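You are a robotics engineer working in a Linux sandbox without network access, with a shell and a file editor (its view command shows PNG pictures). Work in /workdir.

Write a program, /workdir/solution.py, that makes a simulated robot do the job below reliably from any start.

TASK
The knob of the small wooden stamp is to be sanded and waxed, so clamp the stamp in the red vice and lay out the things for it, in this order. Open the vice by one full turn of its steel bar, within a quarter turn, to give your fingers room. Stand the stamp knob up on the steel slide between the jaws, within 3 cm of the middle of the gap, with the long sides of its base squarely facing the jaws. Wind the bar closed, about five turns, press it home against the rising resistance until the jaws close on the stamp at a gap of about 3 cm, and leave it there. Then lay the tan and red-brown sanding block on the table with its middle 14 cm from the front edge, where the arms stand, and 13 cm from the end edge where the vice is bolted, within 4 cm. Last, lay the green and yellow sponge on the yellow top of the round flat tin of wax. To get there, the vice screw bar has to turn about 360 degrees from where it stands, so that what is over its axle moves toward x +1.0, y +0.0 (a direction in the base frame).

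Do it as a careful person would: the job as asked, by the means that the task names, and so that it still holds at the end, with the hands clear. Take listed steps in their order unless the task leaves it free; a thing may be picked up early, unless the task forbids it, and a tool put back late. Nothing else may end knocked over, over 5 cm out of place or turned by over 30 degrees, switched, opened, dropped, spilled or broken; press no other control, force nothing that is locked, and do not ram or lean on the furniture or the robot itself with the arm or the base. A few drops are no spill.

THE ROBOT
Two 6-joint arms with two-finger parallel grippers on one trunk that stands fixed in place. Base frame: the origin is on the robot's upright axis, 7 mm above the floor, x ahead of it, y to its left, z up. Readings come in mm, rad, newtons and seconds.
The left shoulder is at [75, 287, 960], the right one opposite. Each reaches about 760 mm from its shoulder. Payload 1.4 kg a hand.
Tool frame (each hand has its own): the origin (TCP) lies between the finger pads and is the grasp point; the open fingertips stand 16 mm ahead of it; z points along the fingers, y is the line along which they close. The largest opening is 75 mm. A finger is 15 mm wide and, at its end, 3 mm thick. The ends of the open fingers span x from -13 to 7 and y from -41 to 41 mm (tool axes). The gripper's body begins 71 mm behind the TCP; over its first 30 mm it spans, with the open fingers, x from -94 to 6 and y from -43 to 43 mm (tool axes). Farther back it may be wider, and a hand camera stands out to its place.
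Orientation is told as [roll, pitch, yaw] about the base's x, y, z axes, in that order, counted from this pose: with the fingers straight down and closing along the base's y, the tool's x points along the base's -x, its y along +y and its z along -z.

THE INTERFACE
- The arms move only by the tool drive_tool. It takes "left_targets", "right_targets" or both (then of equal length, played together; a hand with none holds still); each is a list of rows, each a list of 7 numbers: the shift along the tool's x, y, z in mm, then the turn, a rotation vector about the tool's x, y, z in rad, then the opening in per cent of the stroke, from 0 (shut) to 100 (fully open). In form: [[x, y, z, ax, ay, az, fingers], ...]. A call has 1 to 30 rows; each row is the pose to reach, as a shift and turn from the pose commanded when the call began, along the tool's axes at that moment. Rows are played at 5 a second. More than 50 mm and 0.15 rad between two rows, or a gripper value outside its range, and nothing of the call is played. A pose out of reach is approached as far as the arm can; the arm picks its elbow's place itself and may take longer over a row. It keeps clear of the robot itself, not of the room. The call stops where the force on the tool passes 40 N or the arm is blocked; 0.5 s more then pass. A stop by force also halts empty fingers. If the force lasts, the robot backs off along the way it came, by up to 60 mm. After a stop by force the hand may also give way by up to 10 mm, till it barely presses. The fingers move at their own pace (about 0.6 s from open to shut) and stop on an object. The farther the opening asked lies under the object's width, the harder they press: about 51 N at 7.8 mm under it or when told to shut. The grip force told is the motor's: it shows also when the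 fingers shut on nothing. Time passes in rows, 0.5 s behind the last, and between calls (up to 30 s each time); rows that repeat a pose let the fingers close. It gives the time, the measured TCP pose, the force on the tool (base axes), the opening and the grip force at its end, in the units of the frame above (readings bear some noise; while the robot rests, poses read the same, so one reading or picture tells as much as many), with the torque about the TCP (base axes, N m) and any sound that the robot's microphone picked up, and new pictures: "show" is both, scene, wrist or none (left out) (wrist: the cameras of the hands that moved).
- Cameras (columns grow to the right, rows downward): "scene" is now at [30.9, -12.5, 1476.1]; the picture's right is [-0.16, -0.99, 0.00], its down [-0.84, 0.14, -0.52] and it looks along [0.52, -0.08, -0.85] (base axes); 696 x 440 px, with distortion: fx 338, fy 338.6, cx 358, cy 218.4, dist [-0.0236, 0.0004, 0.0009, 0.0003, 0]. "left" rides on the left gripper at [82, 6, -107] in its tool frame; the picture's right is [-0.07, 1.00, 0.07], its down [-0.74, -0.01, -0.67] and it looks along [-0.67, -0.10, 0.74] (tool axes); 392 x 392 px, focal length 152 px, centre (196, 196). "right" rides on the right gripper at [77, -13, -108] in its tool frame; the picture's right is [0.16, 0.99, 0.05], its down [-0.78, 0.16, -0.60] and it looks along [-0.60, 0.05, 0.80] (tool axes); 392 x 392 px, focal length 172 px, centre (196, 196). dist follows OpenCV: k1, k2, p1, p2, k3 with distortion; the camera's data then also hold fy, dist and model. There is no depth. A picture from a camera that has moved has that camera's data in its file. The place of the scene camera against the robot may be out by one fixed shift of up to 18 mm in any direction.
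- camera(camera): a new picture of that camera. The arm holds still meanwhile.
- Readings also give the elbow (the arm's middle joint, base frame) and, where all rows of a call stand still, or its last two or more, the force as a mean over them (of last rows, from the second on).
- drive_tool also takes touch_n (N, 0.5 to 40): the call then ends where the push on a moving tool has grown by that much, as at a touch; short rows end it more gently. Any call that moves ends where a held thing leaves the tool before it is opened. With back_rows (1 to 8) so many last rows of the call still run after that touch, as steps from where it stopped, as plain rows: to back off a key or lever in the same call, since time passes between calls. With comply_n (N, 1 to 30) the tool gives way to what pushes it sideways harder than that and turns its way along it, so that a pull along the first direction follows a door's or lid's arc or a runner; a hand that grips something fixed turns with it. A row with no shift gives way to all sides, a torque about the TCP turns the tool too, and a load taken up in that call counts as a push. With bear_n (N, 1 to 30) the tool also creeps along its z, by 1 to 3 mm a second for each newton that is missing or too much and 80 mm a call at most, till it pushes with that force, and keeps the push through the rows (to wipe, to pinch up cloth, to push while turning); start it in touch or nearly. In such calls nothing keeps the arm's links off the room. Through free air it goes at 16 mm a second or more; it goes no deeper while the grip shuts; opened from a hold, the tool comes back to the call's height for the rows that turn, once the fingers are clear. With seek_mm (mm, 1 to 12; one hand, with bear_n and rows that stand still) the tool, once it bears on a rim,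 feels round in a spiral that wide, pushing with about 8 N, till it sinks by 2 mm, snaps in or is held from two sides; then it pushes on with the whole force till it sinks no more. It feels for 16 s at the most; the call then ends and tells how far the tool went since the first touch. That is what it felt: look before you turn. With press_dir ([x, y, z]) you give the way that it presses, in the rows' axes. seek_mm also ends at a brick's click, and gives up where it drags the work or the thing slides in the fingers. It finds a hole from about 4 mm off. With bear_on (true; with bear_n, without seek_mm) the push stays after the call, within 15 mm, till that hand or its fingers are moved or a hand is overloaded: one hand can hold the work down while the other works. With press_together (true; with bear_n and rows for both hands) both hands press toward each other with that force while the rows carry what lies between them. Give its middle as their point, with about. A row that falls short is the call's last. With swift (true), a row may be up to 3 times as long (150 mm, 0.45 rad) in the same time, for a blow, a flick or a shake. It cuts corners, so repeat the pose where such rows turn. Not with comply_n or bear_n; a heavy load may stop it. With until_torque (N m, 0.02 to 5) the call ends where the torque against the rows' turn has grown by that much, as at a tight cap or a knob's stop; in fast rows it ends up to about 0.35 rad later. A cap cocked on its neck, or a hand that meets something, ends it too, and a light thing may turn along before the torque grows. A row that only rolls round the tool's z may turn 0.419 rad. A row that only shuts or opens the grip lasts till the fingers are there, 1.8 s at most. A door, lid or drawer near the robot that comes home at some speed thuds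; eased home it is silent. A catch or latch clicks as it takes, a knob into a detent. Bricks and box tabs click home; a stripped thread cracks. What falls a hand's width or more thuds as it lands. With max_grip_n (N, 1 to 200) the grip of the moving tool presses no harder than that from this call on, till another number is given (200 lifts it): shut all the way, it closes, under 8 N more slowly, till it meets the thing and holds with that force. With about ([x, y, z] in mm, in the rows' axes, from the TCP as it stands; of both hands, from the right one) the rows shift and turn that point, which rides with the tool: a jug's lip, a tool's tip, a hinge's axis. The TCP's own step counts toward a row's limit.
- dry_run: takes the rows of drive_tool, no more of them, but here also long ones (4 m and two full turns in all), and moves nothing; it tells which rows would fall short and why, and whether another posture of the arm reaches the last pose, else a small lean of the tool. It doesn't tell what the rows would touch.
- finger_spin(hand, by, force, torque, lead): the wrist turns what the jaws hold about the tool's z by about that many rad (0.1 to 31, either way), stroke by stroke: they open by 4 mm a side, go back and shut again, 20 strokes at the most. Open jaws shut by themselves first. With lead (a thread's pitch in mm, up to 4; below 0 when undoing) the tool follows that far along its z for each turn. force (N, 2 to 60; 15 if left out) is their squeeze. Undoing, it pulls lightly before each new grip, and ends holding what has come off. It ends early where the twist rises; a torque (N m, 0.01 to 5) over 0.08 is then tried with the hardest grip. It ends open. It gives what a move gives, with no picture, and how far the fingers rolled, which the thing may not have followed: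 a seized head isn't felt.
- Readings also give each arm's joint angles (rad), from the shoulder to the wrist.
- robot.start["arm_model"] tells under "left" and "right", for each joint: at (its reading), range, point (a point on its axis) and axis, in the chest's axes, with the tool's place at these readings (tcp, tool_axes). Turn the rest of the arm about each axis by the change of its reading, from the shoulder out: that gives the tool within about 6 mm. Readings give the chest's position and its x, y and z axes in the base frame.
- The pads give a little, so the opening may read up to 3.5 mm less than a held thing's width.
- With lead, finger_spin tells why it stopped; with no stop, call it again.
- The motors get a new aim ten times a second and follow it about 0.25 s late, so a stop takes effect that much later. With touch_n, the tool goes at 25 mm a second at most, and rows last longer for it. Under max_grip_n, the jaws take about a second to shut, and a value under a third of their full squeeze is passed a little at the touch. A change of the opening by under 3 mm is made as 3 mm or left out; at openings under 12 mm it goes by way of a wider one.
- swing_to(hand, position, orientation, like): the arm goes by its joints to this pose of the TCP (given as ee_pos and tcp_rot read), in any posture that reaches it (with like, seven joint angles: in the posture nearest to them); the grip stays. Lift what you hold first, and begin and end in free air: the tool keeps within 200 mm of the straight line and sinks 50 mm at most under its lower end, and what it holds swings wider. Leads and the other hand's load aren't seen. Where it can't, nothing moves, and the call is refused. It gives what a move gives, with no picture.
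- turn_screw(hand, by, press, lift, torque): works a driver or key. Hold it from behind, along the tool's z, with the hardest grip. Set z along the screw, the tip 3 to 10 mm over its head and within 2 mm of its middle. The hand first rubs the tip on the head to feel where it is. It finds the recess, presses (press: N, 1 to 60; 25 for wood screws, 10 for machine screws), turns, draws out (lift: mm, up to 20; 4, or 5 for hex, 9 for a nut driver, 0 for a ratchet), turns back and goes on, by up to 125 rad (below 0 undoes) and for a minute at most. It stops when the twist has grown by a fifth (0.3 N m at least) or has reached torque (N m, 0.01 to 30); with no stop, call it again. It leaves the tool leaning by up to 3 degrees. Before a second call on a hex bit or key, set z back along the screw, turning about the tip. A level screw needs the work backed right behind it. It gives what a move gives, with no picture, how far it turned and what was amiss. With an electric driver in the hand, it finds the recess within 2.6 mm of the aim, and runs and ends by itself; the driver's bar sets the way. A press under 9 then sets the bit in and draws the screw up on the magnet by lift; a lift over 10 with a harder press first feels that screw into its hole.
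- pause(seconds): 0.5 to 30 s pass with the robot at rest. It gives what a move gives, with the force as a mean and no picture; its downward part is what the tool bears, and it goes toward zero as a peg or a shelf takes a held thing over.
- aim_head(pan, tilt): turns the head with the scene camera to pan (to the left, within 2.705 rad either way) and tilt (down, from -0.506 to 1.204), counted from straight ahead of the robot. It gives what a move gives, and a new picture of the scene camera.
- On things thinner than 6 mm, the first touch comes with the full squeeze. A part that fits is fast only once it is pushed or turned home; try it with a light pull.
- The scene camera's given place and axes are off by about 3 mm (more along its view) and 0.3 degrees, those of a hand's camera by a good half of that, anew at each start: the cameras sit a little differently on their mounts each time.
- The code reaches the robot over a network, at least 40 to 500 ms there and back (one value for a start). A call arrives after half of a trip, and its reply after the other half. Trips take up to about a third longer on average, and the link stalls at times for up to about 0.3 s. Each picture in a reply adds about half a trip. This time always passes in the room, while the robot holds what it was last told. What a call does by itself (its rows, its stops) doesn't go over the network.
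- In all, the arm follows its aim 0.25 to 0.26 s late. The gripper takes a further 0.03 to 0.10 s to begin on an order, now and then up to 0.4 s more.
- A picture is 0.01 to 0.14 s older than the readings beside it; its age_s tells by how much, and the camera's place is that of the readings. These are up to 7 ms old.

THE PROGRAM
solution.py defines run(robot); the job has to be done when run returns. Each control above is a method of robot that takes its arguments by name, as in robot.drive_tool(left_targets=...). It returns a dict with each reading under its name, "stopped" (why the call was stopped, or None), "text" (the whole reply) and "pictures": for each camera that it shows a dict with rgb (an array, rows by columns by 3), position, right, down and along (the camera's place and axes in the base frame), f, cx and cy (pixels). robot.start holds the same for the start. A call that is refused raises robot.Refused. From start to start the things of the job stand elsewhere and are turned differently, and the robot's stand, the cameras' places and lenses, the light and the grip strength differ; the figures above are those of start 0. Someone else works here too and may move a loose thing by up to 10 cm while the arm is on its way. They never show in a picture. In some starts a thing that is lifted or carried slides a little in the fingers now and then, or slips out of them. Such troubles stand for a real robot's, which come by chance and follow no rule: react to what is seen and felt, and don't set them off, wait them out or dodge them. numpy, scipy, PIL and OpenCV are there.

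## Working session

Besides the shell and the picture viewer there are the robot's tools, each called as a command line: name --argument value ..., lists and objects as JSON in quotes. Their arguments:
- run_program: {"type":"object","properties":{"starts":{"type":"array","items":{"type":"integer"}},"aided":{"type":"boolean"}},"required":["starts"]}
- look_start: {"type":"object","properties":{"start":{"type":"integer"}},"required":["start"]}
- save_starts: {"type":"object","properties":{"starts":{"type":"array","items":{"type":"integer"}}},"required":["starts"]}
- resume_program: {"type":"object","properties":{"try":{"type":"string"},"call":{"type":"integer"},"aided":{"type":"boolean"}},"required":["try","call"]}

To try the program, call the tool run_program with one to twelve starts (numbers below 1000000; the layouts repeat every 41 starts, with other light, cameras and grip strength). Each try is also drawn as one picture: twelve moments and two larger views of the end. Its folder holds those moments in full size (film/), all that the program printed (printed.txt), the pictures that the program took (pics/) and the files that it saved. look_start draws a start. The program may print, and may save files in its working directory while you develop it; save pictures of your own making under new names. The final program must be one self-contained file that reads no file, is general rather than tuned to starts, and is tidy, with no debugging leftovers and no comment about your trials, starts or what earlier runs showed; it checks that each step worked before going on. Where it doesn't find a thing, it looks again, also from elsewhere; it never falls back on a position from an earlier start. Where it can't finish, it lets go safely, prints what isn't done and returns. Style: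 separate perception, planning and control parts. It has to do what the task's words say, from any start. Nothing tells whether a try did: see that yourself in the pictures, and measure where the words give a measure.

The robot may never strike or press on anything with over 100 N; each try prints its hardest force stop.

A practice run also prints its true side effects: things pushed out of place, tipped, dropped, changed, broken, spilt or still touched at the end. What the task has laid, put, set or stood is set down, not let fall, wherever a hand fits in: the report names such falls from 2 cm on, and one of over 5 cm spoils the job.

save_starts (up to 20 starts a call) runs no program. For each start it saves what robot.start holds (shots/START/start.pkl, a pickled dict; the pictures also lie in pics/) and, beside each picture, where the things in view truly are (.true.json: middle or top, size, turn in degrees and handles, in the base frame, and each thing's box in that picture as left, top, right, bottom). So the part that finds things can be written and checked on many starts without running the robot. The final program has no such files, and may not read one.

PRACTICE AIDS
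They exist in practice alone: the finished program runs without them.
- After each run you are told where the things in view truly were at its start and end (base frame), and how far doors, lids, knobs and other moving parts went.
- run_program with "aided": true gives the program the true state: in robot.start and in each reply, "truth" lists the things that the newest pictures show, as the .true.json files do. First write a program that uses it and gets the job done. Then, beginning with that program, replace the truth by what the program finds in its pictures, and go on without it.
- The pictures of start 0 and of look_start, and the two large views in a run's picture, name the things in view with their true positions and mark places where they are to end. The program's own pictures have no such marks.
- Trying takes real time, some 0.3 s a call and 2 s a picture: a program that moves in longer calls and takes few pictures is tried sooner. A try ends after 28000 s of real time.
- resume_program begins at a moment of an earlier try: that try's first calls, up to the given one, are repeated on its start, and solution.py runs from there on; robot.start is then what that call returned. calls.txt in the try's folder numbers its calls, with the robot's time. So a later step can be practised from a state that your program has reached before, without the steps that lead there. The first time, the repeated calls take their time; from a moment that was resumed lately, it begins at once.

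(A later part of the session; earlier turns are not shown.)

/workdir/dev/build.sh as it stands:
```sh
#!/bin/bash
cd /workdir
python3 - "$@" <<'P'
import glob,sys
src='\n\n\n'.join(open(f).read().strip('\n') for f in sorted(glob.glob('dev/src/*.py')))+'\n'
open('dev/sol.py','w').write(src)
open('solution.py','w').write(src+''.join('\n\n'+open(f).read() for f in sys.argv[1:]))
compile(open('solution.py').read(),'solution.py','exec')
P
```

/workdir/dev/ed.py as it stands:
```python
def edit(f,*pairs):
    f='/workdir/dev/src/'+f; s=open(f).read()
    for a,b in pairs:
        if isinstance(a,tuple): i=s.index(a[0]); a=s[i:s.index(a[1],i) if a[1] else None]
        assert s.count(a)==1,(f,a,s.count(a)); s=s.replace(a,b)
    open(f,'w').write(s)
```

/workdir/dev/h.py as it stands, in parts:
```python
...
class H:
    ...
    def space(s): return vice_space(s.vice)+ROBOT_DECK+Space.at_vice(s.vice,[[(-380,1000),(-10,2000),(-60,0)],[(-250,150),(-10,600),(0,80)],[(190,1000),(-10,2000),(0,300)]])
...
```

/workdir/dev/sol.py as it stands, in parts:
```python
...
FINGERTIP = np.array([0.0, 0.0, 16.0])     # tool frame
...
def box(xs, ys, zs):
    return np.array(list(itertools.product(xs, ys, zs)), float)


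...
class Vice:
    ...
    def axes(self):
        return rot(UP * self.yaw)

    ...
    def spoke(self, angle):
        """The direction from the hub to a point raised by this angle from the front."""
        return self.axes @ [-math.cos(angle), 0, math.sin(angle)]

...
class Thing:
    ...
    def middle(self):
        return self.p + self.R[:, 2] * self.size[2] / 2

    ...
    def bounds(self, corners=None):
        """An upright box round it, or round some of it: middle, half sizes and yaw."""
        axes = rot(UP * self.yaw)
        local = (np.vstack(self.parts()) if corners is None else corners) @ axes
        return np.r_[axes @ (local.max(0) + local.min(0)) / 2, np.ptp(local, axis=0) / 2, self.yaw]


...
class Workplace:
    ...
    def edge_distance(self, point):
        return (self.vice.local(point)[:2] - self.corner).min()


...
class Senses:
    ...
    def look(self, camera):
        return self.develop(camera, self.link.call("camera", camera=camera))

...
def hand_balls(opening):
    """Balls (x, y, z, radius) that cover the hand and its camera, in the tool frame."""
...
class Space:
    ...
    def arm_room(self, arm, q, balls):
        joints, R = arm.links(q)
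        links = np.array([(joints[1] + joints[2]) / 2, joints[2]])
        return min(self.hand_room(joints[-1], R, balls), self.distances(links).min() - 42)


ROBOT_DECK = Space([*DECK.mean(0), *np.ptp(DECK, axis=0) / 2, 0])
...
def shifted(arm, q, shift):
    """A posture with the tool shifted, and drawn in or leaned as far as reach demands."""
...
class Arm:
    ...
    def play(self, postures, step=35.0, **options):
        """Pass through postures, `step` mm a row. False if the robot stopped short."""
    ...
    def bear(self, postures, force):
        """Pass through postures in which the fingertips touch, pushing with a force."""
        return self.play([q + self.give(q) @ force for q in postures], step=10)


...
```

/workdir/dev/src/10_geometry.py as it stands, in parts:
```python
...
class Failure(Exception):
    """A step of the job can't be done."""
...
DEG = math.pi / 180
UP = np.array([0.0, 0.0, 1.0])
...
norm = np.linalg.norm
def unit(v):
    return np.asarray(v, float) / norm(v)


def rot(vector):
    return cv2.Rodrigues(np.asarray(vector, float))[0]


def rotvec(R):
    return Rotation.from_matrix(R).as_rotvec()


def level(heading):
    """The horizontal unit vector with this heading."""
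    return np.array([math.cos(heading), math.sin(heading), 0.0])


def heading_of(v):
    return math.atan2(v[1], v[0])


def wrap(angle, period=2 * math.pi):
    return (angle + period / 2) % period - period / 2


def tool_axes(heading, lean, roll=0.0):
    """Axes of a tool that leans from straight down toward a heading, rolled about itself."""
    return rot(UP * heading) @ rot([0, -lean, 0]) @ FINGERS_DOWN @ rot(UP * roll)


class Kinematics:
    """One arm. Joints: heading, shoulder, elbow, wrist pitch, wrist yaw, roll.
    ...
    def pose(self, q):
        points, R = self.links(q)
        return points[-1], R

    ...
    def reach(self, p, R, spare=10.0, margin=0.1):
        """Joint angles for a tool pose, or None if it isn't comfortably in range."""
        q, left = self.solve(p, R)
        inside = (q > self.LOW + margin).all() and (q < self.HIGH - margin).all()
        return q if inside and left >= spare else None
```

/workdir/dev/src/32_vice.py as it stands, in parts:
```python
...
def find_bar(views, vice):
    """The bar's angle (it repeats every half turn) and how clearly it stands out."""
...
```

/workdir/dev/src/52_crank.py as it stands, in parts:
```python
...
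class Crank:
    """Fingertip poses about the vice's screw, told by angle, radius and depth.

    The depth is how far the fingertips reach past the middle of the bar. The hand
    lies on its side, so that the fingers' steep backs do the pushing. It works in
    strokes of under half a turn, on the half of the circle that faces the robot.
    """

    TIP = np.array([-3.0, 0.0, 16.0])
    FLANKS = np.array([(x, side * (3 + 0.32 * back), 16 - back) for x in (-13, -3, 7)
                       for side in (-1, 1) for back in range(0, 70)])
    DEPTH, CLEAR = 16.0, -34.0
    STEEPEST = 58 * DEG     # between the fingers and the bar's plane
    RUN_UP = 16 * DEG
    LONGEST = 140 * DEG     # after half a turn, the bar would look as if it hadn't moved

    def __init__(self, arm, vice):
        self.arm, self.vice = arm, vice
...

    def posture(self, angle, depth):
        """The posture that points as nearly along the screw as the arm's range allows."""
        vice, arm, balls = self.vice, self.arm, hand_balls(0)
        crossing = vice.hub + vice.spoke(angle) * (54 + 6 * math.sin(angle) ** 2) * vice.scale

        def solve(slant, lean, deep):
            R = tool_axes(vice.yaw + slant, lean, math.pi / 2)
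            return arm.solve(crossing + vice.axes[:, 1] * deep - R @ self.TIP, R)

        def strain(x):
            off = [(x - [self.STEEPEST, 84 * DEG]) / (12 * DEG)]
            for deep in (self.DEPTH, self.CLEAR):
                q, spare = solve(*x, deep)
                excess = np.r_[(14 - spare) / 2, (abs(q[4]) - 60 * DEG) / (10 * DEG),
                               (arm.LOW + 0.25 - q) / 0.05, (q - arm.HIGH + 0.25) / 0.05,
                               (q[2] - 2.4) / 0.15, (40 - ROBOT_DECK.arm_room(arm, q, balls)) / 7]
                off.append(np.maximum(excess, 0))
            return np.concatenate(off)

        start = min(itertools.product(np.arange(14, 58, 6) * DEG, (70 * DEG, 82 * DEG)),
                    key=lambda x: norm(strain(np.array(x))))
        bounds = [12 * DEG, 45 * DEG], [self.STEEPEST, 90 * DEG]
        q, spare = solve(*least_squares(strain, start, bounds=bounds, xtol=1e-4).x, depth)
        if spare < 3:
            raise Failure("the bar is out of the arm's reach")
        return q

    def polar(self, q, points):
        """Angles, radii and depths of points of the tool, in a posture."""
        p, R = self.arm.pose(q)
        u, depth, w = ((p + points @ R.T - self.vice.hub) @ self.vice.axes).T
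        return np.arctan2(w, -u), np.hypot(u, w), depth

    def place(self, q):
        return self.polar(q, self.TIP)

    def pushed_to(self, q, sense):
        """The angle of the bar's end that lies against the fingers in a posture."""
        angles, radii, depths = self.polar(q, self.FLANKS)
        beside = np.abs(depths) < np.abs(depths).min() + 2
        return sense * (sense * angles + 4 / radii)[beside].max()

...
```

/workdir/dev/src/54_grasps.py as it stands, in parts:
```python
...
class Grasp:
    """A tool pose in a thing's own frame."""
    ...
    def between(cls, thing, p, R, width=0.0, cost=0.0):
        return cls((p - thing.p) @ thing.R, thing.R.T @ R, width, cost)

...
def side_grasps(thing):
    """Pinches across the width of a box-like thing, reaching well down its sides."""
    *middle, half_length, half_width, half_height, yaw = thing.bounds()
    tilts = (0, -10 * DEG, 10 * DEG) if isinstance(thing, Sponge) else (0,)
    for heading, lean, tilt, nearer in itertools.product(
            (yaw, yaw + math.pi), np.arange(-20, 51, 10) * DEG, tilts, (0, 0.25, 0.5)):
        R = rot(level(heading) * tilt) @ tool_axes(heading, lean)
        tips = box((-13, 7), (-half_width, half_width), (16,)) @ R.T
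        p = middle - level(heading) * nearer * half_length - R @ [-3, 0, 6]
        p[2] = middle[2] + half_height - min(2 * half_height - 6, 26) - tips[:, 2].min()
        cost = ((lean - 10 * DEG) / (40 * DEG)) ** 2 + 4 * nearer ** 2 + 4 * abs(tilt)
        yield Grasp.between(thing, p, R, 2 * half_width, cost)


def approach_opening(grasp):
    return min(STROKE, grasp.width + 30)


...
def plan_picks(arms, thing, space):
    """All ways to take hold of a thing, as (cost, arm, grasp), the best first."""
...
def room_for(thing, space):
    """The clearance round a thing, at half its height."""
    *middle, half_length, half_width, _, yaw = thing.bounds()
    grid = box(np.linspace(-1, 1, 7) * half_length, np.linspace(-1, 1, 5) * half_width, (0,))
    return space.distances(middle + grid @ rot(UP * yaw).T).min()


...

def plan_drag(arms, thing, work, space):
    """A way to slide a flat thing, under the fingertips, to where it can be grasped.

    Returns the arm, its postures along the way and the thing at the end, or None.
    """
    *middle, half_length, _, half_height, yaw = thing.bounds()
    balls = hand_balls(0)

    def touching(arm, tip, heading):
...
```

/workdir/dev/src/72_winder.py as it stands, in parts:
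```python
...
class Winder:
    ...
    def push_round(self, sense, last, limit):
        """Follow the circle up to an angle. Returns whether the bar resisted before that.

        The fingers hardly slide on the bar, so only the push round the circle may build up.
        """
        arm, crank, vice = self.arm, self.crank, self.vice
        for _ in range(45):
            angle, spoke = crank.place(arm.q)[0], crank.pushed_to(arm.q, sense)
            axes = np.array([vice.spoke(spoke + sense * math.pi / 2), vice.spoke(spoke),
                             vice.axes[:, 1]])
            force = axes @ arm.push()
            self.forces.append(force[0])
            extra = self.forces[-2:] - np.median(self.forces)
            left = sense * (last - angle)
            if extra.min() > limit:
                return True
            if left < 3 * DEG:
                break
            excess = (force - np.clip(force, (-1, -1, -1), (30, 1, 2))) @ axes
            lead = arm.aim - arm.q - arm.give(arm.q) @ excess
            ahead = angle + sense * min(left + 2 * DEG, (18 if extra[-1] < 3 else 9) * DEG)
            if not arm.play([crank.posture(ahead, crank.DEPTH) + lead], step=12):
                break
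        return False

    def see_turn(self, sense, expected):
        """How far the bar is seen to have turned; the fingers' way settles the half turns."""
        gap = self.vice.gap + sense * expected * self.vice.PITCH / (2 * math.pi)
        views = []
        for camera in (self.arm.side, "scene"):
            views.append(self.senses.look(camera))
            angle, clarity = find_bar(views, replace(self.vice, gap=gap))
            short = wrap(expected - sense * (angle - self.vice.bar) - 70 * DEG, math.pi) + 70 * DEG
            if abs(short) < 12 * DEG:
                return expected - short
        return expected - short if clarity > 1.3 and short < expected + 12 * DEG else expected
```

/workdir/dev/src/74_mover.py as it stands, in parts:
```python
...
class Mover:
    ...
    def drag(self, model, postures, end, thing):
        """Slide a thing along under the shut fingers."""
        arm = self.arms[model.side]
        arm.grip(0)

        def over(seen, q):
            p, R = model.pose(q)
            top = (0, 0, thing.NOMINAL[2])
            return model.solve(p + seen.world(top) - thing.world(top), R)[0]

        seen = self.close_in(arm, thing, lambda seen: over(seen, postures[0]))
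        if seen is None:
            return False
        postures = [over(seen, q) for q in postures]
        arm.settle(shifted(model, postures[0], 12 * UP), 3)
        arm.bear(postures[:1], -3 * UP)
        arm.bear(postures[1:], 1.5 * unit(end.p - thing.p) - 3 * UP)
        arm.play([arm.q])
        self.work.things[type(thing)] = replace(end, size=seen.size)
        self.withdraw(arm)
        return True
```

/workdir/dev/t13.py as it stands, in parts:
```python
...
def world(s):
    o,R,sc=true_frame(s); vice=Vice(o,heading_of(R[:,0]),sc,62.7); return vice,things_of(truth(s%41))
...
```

View /workdir/runs/019_start4/film.png

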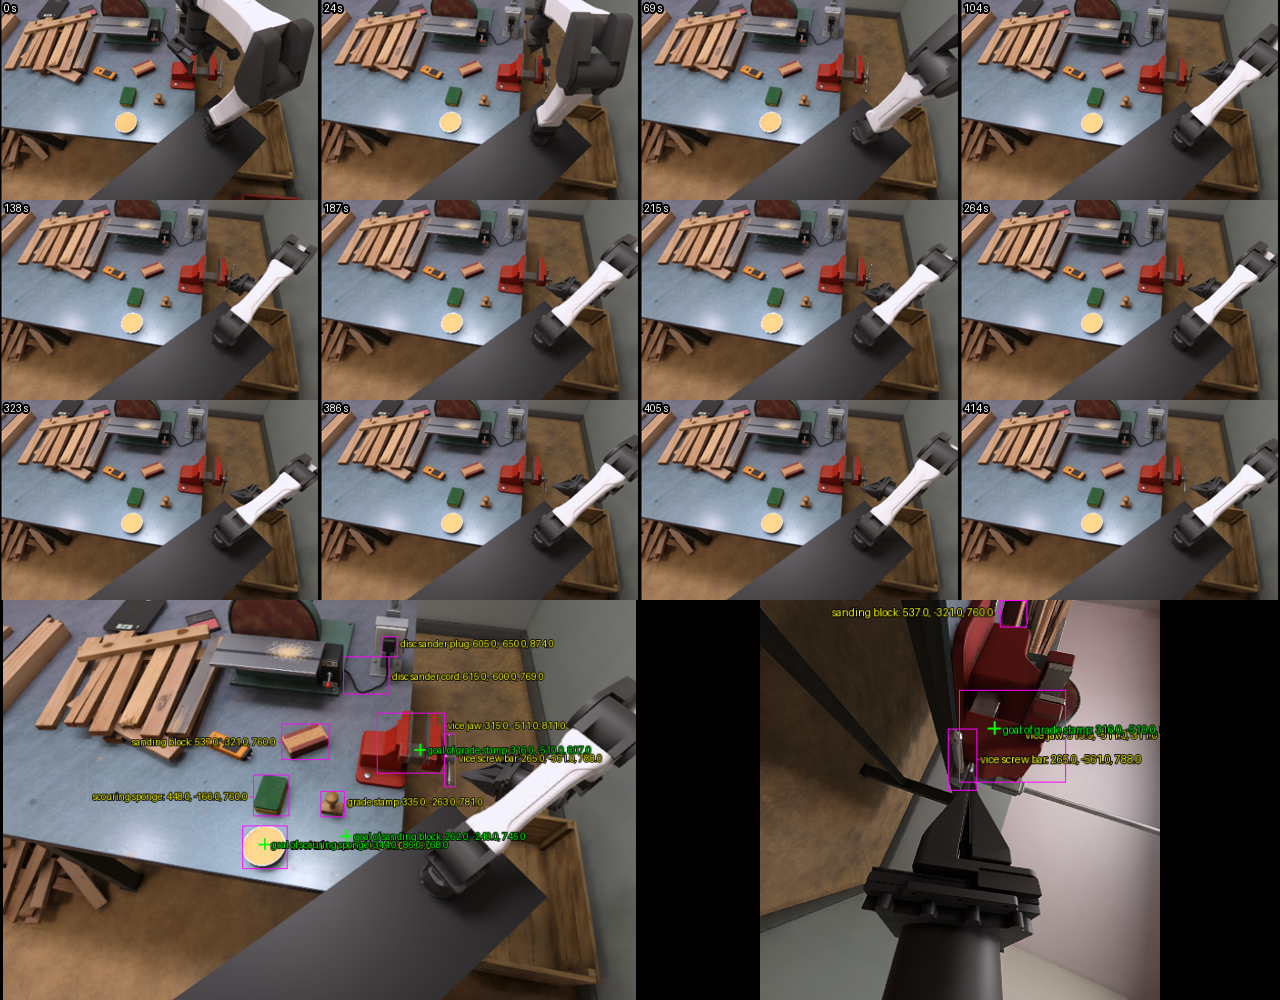

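```bash
cd /workdir && python3 - <<'P'
import sys; sys.path.insert(0,'dev')
from ed import edit
edit('52_crank.py',
(('    FLANKS = ','    RUN_UP'),'''    FLANKS = np.array([(x, side * y, 16 - back) for back in range(70) for side in (-1, 1)
                       for x, y in ((7, 3 + back / 3), (-13, 3 + back / 3), (-13 - back, 3))])
    DEPTH, CLEAR = 16.0, -34.0
    STANCE = np.array([58, 84, 90]) * DEG       # slant to the bar's plane, lean and roll
    RANGE = np.array([[12, 45, 40], [80, 95, 140]]) * DEG
'''),
(('    def posture','    def polar'),'''    def posture(self, angle, depth, near_radius=None):
        """The posture that comes as near to the best stance as the arm's range allows."""
        vice, arm, balls = self.vice, self.arm, hand_balls(0)
        radius = (54 + 6 * math.sin(angle) ** 2) * vice.scale
        if near_radius is not None:
            radius = np.clip(np.clip(radius, near_radius - 5, near_radius + 5), 42, 66)
        crossing = vice.hub + vice.spoke(angle) * radius

        def solve(stance, deep):
            R = tool_axes(*(stance + [vice.yaw, 0, 0]))
            return arm.solve(crossing + vice.axes[:, 1] * deep - R @ self.TIP, R)

        def strain(stance):
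            off = [(stance - self.STANCE) / (12 * DEG)]
            for deep in (self.DEPTH, self.CLEAR):
                q, spare = solve(stance, deep)
                excess = np.r_[(14 - spare) / 2, (abs(q[4]) - 60 * DEG) / (10 * DEG),
                               (arm.LOW + 0.25 - q) / 0.05, (q - arm.HIGH + 0.25) / 0.05,
                               (q[2] - 2.55) / 0.15, (40 - ROBOT_DECK.arm_room(arm, q, balls)) / 4]
                off.append(np.maximum(excess, 0))
            return np.concatenate(off)

        starts = [np.array([slant, lean, 90]) * DEG for slant in range(14, 58, 6) for lean in (70, 82)]
        start = min(starts, key=lambda stance: norm(strain(stance)))
        q, spare = solve(least_squares(strain, start, bounds=self.RANGE, xtol=1e-4).x, depth)
        if spare < 3:
            raise Failure("the bar is out of the arm's reach")
        return q

'''))
edit('72_winder.py',
('angle, spoke = crank.place(arm.q)[0], crank.pushed_to(arm.q, sense)','(angle, radius, _), spoke = crank.place(arm.q), crank.pushed_to(arm.q, sense)'),
('crank.posture(ahead, crank.DEPTH) + lead','crank.posture(ahead, crank.DEPTH, radius) + lead'))
P
dev/build.sh; cat > dev/t14.py <<'E'
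from t13 import *
import pickle
out={}
for s in (36,28,16,11,0,4,37,39,31,20):
  for gap in (27,63):
    vice,th=world(s); vice.gap=gap; t0=time.time(); K=Crank(Kinematics('right'),vice); o=[]
    for a in np.linspace(-1,1,9)*K.farthest:
        q=K.posture(a,K.DEPTH); R=vice.axes.T@K.arm.pose(q)[1]; z=R[:,2]; h,l=heading_of(z),math.acos(-z[2]); r=rotvec(tool_axes(h,l).T@R)[2]
        o.append('%2.0f/%2.0f/%3.0f:%-3.0f'%(h/DEG,l/DEG,r/DEG,min(99,ROBOT_DECK.arm_room(K.arm,q,hand_balls(0))))); out.setdefault((s,gap),[]).append(q.round(3).tolist())
    print('%2d'%s,gap,' '.join(o),'%.0f %.1fs'%(K.farthest/DEG,time.time()-t0))
open('dev/crankq.txt','w').write(repr({k:v for k,v in out.items() if k[0] in(4,37,39,31,20)}))
E
python3 dev/t14.py
```

```text
36 27 25/79/ 89:99  38/81/ 89:99  47/82/ 90:99  53/83/ 90:99  56/83/ 90:99  56/84/ 90:99  52/84/ 90:99  44/85/ 90:99  33/85/ 90:99  106 0.5s
36 63 25/80/ 89:99  36/80/ 89:99  46/82/ 90:99  52/83/ 90:99  54/83/ 90:99  54/83/ 90:99  50/85/ 90:99  42/85/ 90:99  32/85/ 90:99  106 0.5s
28 27 40/81/ 89:99  50/82/ 90:99  58/84/ 90:99  58/84/ 90:99  58/84/ 90:99  58/84/ 90:99  58/84/ 90:99  56/84/ 90:99  46/85/ 90:99  106 0.5s
28 63 40/81/ 89:99  50/82/ 90:99  56/84/ 90:99  56/84/ 90:99  56/84/ 90:99  56/84/ 90:99  56/84/ 90:99  55/84/ 90:99  46/85/ 90:99  106 0.3s
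16 27 42/82/ 89:99  51/81/ 90:99  50/81/ 90:99  50/81/ 90:99  50/81/ 90:99  50/81/ 90:99  50/81/ 90:99  51/81/ 90:99  46/86/ 90:99  108 0.3s
16 63 38/82/ 89:99  47/82/ 90:99  48/79/ 90:99  48/79/ 90:99  48/79/ 90:99  48/79/ 90:99  48/79/ 90:99  49/80/ 90:99  42/86/ 90:99  110 0.3s
11 27 58/84/ 90:99  58/84/ 90:99  58/84/ 90:99  58/84/ 90:99  58/84/ 90:99  58/84/ 90:99  58/84/ 90:99  58/84/ 90:99  58/84/ 90:99  118 0.2s
11 63 58/84/ 90:99  58/84/ 90:99  58/84/ 90:99  58/84/ 90:99  58/84/ 90:99  58/84/ 90:99  58/84/ 90:99  58/84/ 90:99  58/84/ 90:99  118 0.2s
 0 27 55/83/ 90:99  55/83/ 90:99  55/83/ 90:99  55/83/ 90:99  55/83/ 90:99  55/83/ 90:99  55/83/ 90:99  55/83/ 90:99  55/83/ 90:99  118 0.2s
 0 63 53/83/ 90:99  53/83/ 90:99  53/82/ 90:99  52/82/ 90:99  52/82/ 90:99  52/82/ 90:99  53/82/ 90:99  53/83/ 90:99  53/83/ 90:99  118 0.2s
 4 27 60/67/ 90:71  63/68/ 90:65  66/71/ 90:52  68/74/ 89:40  72/69/ 87:39  70/68/ 87:39  66/71/ 90:40  63/68/ 90:52  60/67/ 90:65  118 0.4s
 4 63 65/70/ 90:99  65/71/ 90:94  64/72/ 90:71  62/73/ 90:47  63/71/ 90:40  61/70/ 90:40  60/70/ 90:51  61/69/ 90:72  63/69/ 90:95  118 0.4s
37 27 60/67/ 90:93  63/68/ 90:84  65/70/ 90:69  66/73/ 90:52  66/73/ 90:42  66/72/ 90:44  65/70/ 90:56  63/68/ 90:70  60/67/ 90:85  118 0.5s
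37 63 65/70/ 90:99  65/71/ 90:99  64/72/ 90:87  63/72/ 90:63  61/72/ 90:52  61/71/ 90:54  61/70/ 90:67  61/69/ 90:89  63/68/ 90:99  118 0.4s
39 27 62/76/ 90:80  64/74/ 90:64  69/72/ 89:56  70/70/ 89:51  70/73/ 90:48  69/74/ 90:62  66/77/ 90:69  61/82/ 90:63  59/82/ 90:75  118 0.4s
39 63 60/76/ 90:59  63/75/ 90:44  67/70/ 89:40  68/69/ 89:40  68/71/ 90:43  67/71/ 89:63  63/73/ 89:72  59/79/ 90:62  56/82/ 90:56  118 0.3s
31 27 49/71/ 90:99  50/69/ 90:99  52/68/ 90:85  54/67/ 90:67  54/67/ 90:62  54/67/ 90:67  52/68/ 90:83  50/69/ 90:99  49/71/ 90:99  118 0.4s
31 63 53/68/ 90:99  55/67/ 90:99  57/66/ 90:99  59/66/ 90:85  60/67/ 90:81  59/66/ 90:85  57/66/ 90:98  55/67/ 90:99  53/68/ 90:99  118 0.5s
20 27 52/68/ 90:64  55/67/ 90:43  67/68/ 88:40  74/72/ 89:40  76/71/ 88:39  74/70/ 88:39  70/69/ 90:40  58/66/ 90:40  52/68/ 90:60  118 0.5s
20 63 57/66/ 90:79  60/67/ 90:65  63/68/ 90:51  65/70/ 90:40  66/71/ 90:40  65/70/ 90:40  63/68/ 90:46  60/67/ 90:59  57/66/ 90:76  118 0.5s
```

```bash
cd /workdir && python3 - <<'P'
import sys; sys.path.insert(0,'dev')
from ed import edit
edit('52_crank.py',
(('    STANCE = ','    RUN_UP'),'''    STANCE = np.array([58, 84]) * DEG       # the fingers' slant to the bar's plane, and their lean
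    RANGE = np.array([[12, 45], [80, 95]]) * DEG
'''),
('tool_axes(*(stance + [vice.yaw, 0, 0]))','tool_axes(vice.yaw + stance[0], stance[1], math.pi / 2)'),
('''[np.array([slant, lean, 90]) * DEG for slant in range(14, 58, 6) for lean in (70, 82)]''','''np.array(list(itertools.product(range(14, 58, 6), (70, 82)))) * DEG'''))
edit('72_winder.py',(('    def see_turn',None),'''    def bar_views(self):
        arm = self.arm
        yield self.senses.look(arm.side)
        yield self.senses.look("scene")
        arm.play([shifted(arm.model, arm.aim, 20 * UP - 80 * self.vice.axes[:, 1])])
        yield self.senses.look(arm.side)

    def see_turn(self, sense, expected):
        """How far the bar has turned: as the fingers' way tells, unless the pictures deny it."""
        gap = self.vice.gap + sense * expected * self.vice.PITCH / (2 * math.pi)
        views = []
        for view in self.bar_views():
            views.append(view)
            angle, clarity = find_bar(views, replace(self.vice, gap=gap))
            short = wrap(expected - sense * (angle - self.vice.bar), math.pi)
            if abs(short) < 20 * DEG:
                return expected
        went = expected - short % math.pi
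        return went if clarity > 1.3 and went > -12 * DEG else expected
'''))
P
for s in 19 36 11; do grep -h "block" runs/016_start$s/printed.txt | cut -c1-130 | tail -n +4; grep "bear<\| drag<" runs/016_start$s/trace.txt | cut -c1-160; done
```

```text
#404 find sanding block [ 47 270   0] y-79 t0 err[ 7 -8 -2] -0 t0
#407  conf sanding block q0.99 m93 w0.91 [ 48 266   0] y-80 t0 err[  8 -12  -2] -1 t0
#411  conf sanding block q0.97 m101 w0.86 [ 41 268   2] y-79 t0 err[  1 -10   0] -1 t0
#423 find sanding block [ 39 273   0] y-75 t0 err[ 7 -9 -2] 0 t0
#426  conf sanding block q1.00 m92 w0.91 [ 40 270   0] y-76 t0 err[  8 -12  -2] -0 t0
#430  conf sanding block q0.96 m94 w0.86 [ 36 270   2] y-76 t0 err[  3 -12   0] -0 t0
#442 find sanding block [ 25 288   0] y-70 t0 err[ 7 -8 -2] -0 t0
#445  conf sanding block q1.00 m94 w0.95 [ 25 288   0] y-70 t0 err[ 7 -8 -2] -1 t0
#449  conf sanding block q0.96 m94 w0.86 [ 22 288   2] y-70 t0 err[ 4 -8  0] -1 t0
#461 find sanding block [  4 310   0] y-58 t0 err[ 7 -8 -2] -1 t0
#464  conf sanding block q1.00 m89 w0.90 [  4 309   0] y-59 t0 err[ 7 -9 -2] -1 t0
#468  conf sanding block q0.99 m96 w0.89 [  1 309   1] y-58 t0 err[ 3 -9 -1] -1 t0
#481 find sanding block [-19 293   0] y-42 t0 err[ 8 -7 -2] -1 t0
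#484  conf sanding block q0.94 m89 w0.92 [-16 288  -1] y-43 t0 err[ 11 -13  -3] -1 t0
#489  conf sanding block q0.93 m112 w0.90 [-19 288   3] y-43 t0 err[  8 -13   1] -1 t0
#500 TAKE sanding block left cost 3.4 True width 30.7 of 67
#504 find sanding block [-26 291   0] y-41 t0 err[ 7 -7 -2] -0 t0
#507  conf sanding block q0.94 m81 w0.87 [-23 287   0] y-42 t0 err[ 10 -12  -2] -1 t0
#512  conf sanding block q0.89 m92 w0.85 [-23 285   2] y-42 t0 err[ 10 -14   0] -1 t0
#523 TAKE sanding block left cost 3.6 True width 69.4 of 67
#538 SET sanding block True [-235  115    3] y-42 t1 err[ 6 -6  1] 1 t0 off [ 4.  -2.4  3.4]
#541 find sanding block [-237  113    0] y-43 t0 err[ 4 -8 -2] -1 t0
#396 l bear<drag<bring [ 37.5 289.2  45.3] aim [-13.4   1.1 -34.2] dq [ 0 32 10 49 -7 -8] w 0.0 F [ 1.1  0.2 -3.4] sp 18
#397 l bear<drag<bring [-50.7 292.7  21.6] aim [-1.  -0.5 -3.4] dq [-3  6  3 -5  9 -3] w 0.0 F [ 0.3  0.4 -0. ] sp 19
#398 l drag<bring<lay_block [-50.1 293.5  22.2] aim [-0.7 -0.8 -0.6] dq [-2  1  0  2  2 -2] w 0.0 F [-0.2 -0.1  0.1] sp 19
#415 l bear<drag<bring [ 27.3 294.1  46.4] aim [-12.9   0.7 -34.3] dq [ 0 35  9 42 -9 -6] w 0.0 F [ 1.8  0.2 -3.9] sp 19
#416 l bear<drag<bring [-60.  296.8  25.6] aim [-2.2  0.2 -6.8] dq [-2 17 -9 10  8 -9] w 0.0 F [-0.2  0.6 -0.5] sp 19
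#417 l drag<bring<lay_block [-59.8 296.6  24.7] aim [-0.1  0.3  0.9] dq [ 0  0 -3  4  2 -1] w 0.0 F [-0.3 -0.   0.2] sp 20
#434 l bear<drag<bring [ 19.7 298.6  45.4] aim [-12.   -0.2 -32.1] dq [ -1  36   3  41 -10 -10] w 0.0 F [ 1.5  0.2 -3.8] sp 21
#435 l bear<drag<bring [-13.3 313.   44.3] aim [-11.6   0.4 -30.2] dq [ -4  33  16  37  -2 -17] w 0.0 F [-1.1  0.5 -2.3] sp 17
#436 l drag<bring<lay_block [-13.7 313.6  45.8] aim [ 0.4 -0.6 -1.5] dq [ 0  0  5 -7 -5  0] w 0.0 F [ 0.6  0.  -0.2] sp 17
#452 l bear<drag<bring [  7.5 317.6  47.1] aim [-14.3   0.5 -30.1] dq [  0  32   5  51  -9 -10] w 0.0 F [ 0.2  0.2 -3.3] sp 17
#453 l bear<drag<bring [-29.8 333.2  45.3] aim [-12.1   0.1 -28.6] dq [ -1  28  16  44 -22 -11] w 0.0 F [-0.7  0.4 -3. ] sp 18
#454 l drag<bring<lay_block [-28.7 333.4  45.9] aim [-1.2 -0.2 -0.6] dq [  1   0  -7  20 -10  -2] w 0.0 F [-0.9 -0.5 -0.4] sp 19
#473 l bear<drag<bring [-20.5 342.2  46.1] aim [-12.4  -0.2 -25.7] dq [ 0 28 10 35 -9 -7] w 0.0 F [ 0.7  0.2 -3.4] sp 27
#474 l bear<drag<bring [-53.6 313.   46.4] aim [-13.8  -4.  -26.9] dq [ -5  35   2  45 -25 -17] w 0.0 F [-0.4 -0.1 -3.5] sp 25
#475 l drag<bring<lay_block [-52.8 314.7  47.6] aim [-0.8 -1.7 -1.1] dq [-2  0  2  1 -4 -2] w 0.0 F [-0.1 -0.2 -0.1] sp 25
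#489 find sanding block [-12 305   0] y53 t0 err[-7  3 -4] -0 t0
#492  conf sanding block q0.97 m87 w0.93 [ -4 305  -2] y53 t0 err[ 0  5 -5] 0 t0
#498  conf sanding block q0.99 m107 w0.95 [ -7 310  -2] y53 t0 err[-3  9 -5] 0 t0
#507 TAKE sanding block left cost 7.3 True width 61.5 of 63
#523 SET sanding block True [-229  118    1] y-7 t2 err[-4  3 -3] 3 t0 off [ 6.2 -3.5  1. ]
#526 find sanding block [-231  120    0] y-10 t0 err[-7  5 -4] 0 t0
#481 l bear<drag<bring [ 85.6 302.   39.9] aim [-17.6   0.5 -39.8] dq [  0  39  -8  88 -13 -12] w 0.0 F [-1.3 -0.2 -3.2] sp 10
#482 l bear<drag<bring [-27.9 310.5  40.1] aim [-29.4   3.1 -32.4] dq [  5  15  35  80 -14  -8] w 0.0 F [-2.2 -0.3 -2.4] sp 76
#483 l drag<bring<lay_block [-26.6 310.1  42. ] aim [-1.3  0.5 -1.9] dq [ 0  2  0  5  2 -2] w 0.0 F [-0.1  0.1 -0.2] sp 76
#397 find sanding block [143 290   0] y54 t0 err[ 3 -7 -2] -0 t0
#401  conf sanding block q0.93 m114 w0.82 [143 291   2] y54 t0 err[ 3 -7  1] -1 t0
#405  conf sanding block q0.92 m136 w0.83 [144 291   3] y54 t0 err[ 4 -6  1] -1 t0
#416 find sanding block [ 39 305   0] y53 t0 err[ 3 -6 -2] -0 t0
#419  conf sanding block q1.00 m102 w0.95 [ 39 305   1] y53 t0 err[ 4 -6 -1] -0 t0
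#423  conf sanding block q0.88 m106 w0.90 [ 39 306   2] y53 t0 err[ 4 -5  0] -0 t0
#432 TAKE sanding block left cost 4.8 True width 65.7 of 65
#446 SET sanding block True [-236  115    5] y23 t1 err[ 1 -5  4] 1 t0 off [ 3.5 -2.8  5.2]
#449 find sanding block [-237  115    0] y22 t0 err[ 1 -4 -1] -0 t0
#408 l bear<drag<bring [121.4 282.5  40.4] aim [-12.8  -2.8 -38.8] dq [ 0 27 22 51 -8 -9] w 0.0 F [ 1.2  0.5 -3.2] sp 11
#409 l bear<drag<bring [  8.5 301.3  45.2] aim [-23.2  -2.6 -29.1] dq [  5  19  20  79 -10  -8] w 0.0 F [-2.  -0.5 -2.5] sp 37
#410 l drag<bring<lay_block [  9.9 300.6  46. ] aim [-1.4  0.7 -0.7] dq [ 2 -2  4  2 -2 -2] w 0.0 F [-0.1 -0.1 -0. ] sp 36
```

```bash
cd /workdir && python3 - <<'P'
import sys; sys.path.insert(0,'dev')
from ed import edit
edit('54_grasps.py',(('def plan_drag',None),'''def pressing_posture(arm, tip, space):
    """The steepest posture in which the shut fingers' tips rest on a point, with its lean."""
    for spare, lean in itertools.product((14, 4), np.arange(35, 71, 2.5) * DEG):
        R = tool_axes(heading_of(tip - arm.mount), lean, math.pi / 2)
        q = arm.reach(tip - R @ FINGERTIP, R, spare, 0.15)
        if q is not None and space.arm_room(arm, q, hand_balls(0)) > 5:
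            return q, lean
    return None, math.inf


def dragged(thing, tip, shift):
    """The thing, after a fingertip on its top has drawn it along by a short shift."""
    lever = (tip - thing.middle) * [1, 1, 0]
    turn = rot(np.cross(lever, shift) / (lever @ lever + norm(thing.bounds()[3:5]) ** 2))
    return replace(thing, p=tip + shift + turn @ (thing.p - tip), R=turn @ thing.R)


def plan_drag(arms, thing, work, space):
    """A way to slide a flat thing, under the fingertips, to where it can be grasped.

    Returns the arm, its postures along the way and the thing at the end, or None.
    """
    middle, half, (yaw,) = np.split(thing.bounds(), (3, 6))
    axes, options = rot(UP * yaw), []
    for arm, spot in itertools.product(arms, box((-0.55, 0, 0.55), np.arange(-2, 3) / 4, (1,))):
        tip = middle + axes @ (spot * half)
        lean = pressing_posture(arm, tip, space)[1]
        for bearing in np.arange(-75, 76, 15) * DEG if lean < math.inf else ():
            way = -level(heading_of(tip - arm.mount) + bearing)
            tipping = np.abs(spot + 0.8 * half[2] * (way @ axes) / half)[:2].max()
            if tipping < 1.1:
                cost = (lean / (60 * DEG)) ** 6 + abs(bearing) + tipping ** 6
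                options.append((cost, arm, tip, way))
    best, limit, room = None, math.inf, min(10, room_for(thing, space) - 2)
    for cost, arm, tip, way in sorted(options, key=lambda option: option[0]):
        pose, postures, least_room = thing, [], room
        for distance in range(0, 300, 20):
            postures.append(pressing_posture(arm, tip + distance * way, space)[0])
            least_room = min(least_room, room_for(pose, space))
            so_far = cost + distance / 200 + (room - least_room) / 3
            if (so_far + 1 > limit or postures[-1] is None or least_room < -20
                    or work.edge_distance(pose.middle) < 70):
                break
            picks = plan_picks(arms, pose, space) if distance >= 40 else []
            if picks and so_far + picks[0][0] < limit:
                best, limit = (arm, list(postures), pose), so_far + picks[0][0]
            pose = dragged(pose, tip + distance * way, 20 * way)
    return best
'''),
(('    tilts = (0,','def approach_opening'),'''    depth = min(2 * half_height - 6, 26)
    for heading, lean, nearer in itertools.product(
            (yaw, yaw + math.pi), np.arange(-20, 51, 10) * DEG, (0, 0.25, 0.5)):
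        R = tool_axes(heading, lean)
        p = middle - level(heading) * nearer * half_length - R @ [-3, 0, 6]
        p[2] = middle[2] + half_height - depth - (box((-13, 7), (0,), (16,)) @ R[2]).min()
        cost = ((lean - 10 * DEG) / (40 * DEG)) ** 2 + 4 * nearer ** 2
        yield Grasp.between(thing, p, R, 2 * half_width, cost)


'''))
edit('74_mover.py',('arm.bear(postures[:1], -3 * UP)','arm.bear(postures[:1], -6 * UP)'),('1.5 * unit(end.p - thing.p) - 3 * UP','4.5 * unit(end.p - thing.p) - 6 * UP'),
('''        arm.play([arm.q])
''','''        arm.play([arm.q], step=20)
'''))
P
dev/build.sh; python3 dev/t20.py 0; python3 dev/t20.py 1 | grep "NO\|[0-9]s"; python3 dev/t20.py 2 | grep "NO\|[0-9]s"
```

```text
0 R2.1 | L3.1 | L2.1
1 R5.6 | drag(l 93 21) L2.5 | L1.8
2 R2.2 | drag(l 75 -19) L2.8 | L2.1
3 R2.2 | L2.7 | L2.1
4 R0.7 | R2.3 | R2.4
5 L2.7 | drag(l 127 56) L2.0 2s | L1.8
6 R1.9 | drag(l 153 56) L2.3 2s | L1.9
7 R6.1 | drag(l 95 42) L2.2 | L1.9
8 R3.8 | drag(l 62 29) L2.3 | L2.0
9 R7.4 | drag(l 112 -25) L2.4 | L2.1
10 R2.0 | drag(l 94 44) L2.4 | L2.3
12 R4.6 | drag(l 47 22) L3.7 3s | L1.9
13 R4.2 | L2.9 | L2.1
14 R2.0 | drag(l 80 4) L2.3 | L2.2
15 R3.9 | L3.7 | L2.3
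16 R4.6 | drag(l 135 46) L2.4 3s | L1.8
17 R3.8 | drag(l 47 21) L2.6 | L2.2
18 R6.6 | drag(l 79 -39) L2.6 | L2.0
19 R7.3 | drag(l 83 34) L3.2 5s | L5.1
20 R0.6 | R2.3 | R2.4
21 R7.4 | drag(l 125 39) L2.5 2s | L1.9
22 R5.4 | L3.3 | L2.9
23 R3.3 | L3.0 | L2.4
24 R5.8 | L2.5 | L1.8
25 R4.8 | L3.5 | L2.1
26 R2.3 | L3.0 | L2.3
27 R5.9 | drag(l 119 42) L3.1 3s | L1.7
28 R6.6 | drag(l 94 20) L2.6 | L2.3
29 L2.5 | L2.8 | L2.3
30 R2.8 | drag(l 47 -24) L2.9 | L2.4
31 R1.0 | drag(r 49 22) R2.5 | R2.3
32 R4.6 | L3.8 | L1.7
33 R1.3 | L2.2 | L2.1
34 R2.4 | L3.1 | L2.4
35 R3.6 | drag(l 81 33) L2.2 | L1.9
36 R6.5 | drag(l 192 -34) L2.5 4s | L2.1
37 R0.8 | R2.1 | R2.5
38 R4.0 | L2.4 | L2.0
39 R0.9 | drag(r 100 39) L3.0 4s | L1.9
40 R3.7 | L3.6 | L1.5
1 R4.9 | drag(l 136 19) L2.5 2s | L2.3
7 R4.0 | drag(l 72 20) L2.6 2s | L2.0
16 R4.7 | drag(l 74 18) L3.3 3s | L2.2
17 R4.3 | drag(l 114 -22) L2.6 2s | L1.9
19 R4.8 | drag(l 201 -51) L2.3 4s | L2.6
27 R6.1 | drag(l 62 28) L3.7 3s | L1.9
30 R2.1 | drag(l 91 -27) R3.4 4s | L2.5
35 L4.4 | drag(l 139 45) L2.3 2s | L1.8
39 R1.4 | drag(l 215 -28) R2.2 8s | L2.0
10 R2.0 | drag(l 141 -45) L2.6 3s | L2.6
12 R4.8 | drag(l 151 31) L2.3 5s | drag(l 80 -3) L2.0
17 R6.5 | drag(l 95 -42) L2.6 2s | L2.4
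19 R8.6 | drag(l 100 40) L2.8 2s | L2.4
21 R11.0 | drag(l 105 36) L2.7 2s | L2.1
27 R5.8 | drag(l 101 -36) L2.6 2s | L1.8
28 stage(l) R6.0 | NODRAG | L3.4
39 R0.8 | drag(l 34 13) L4.5 4s | L2.0
```

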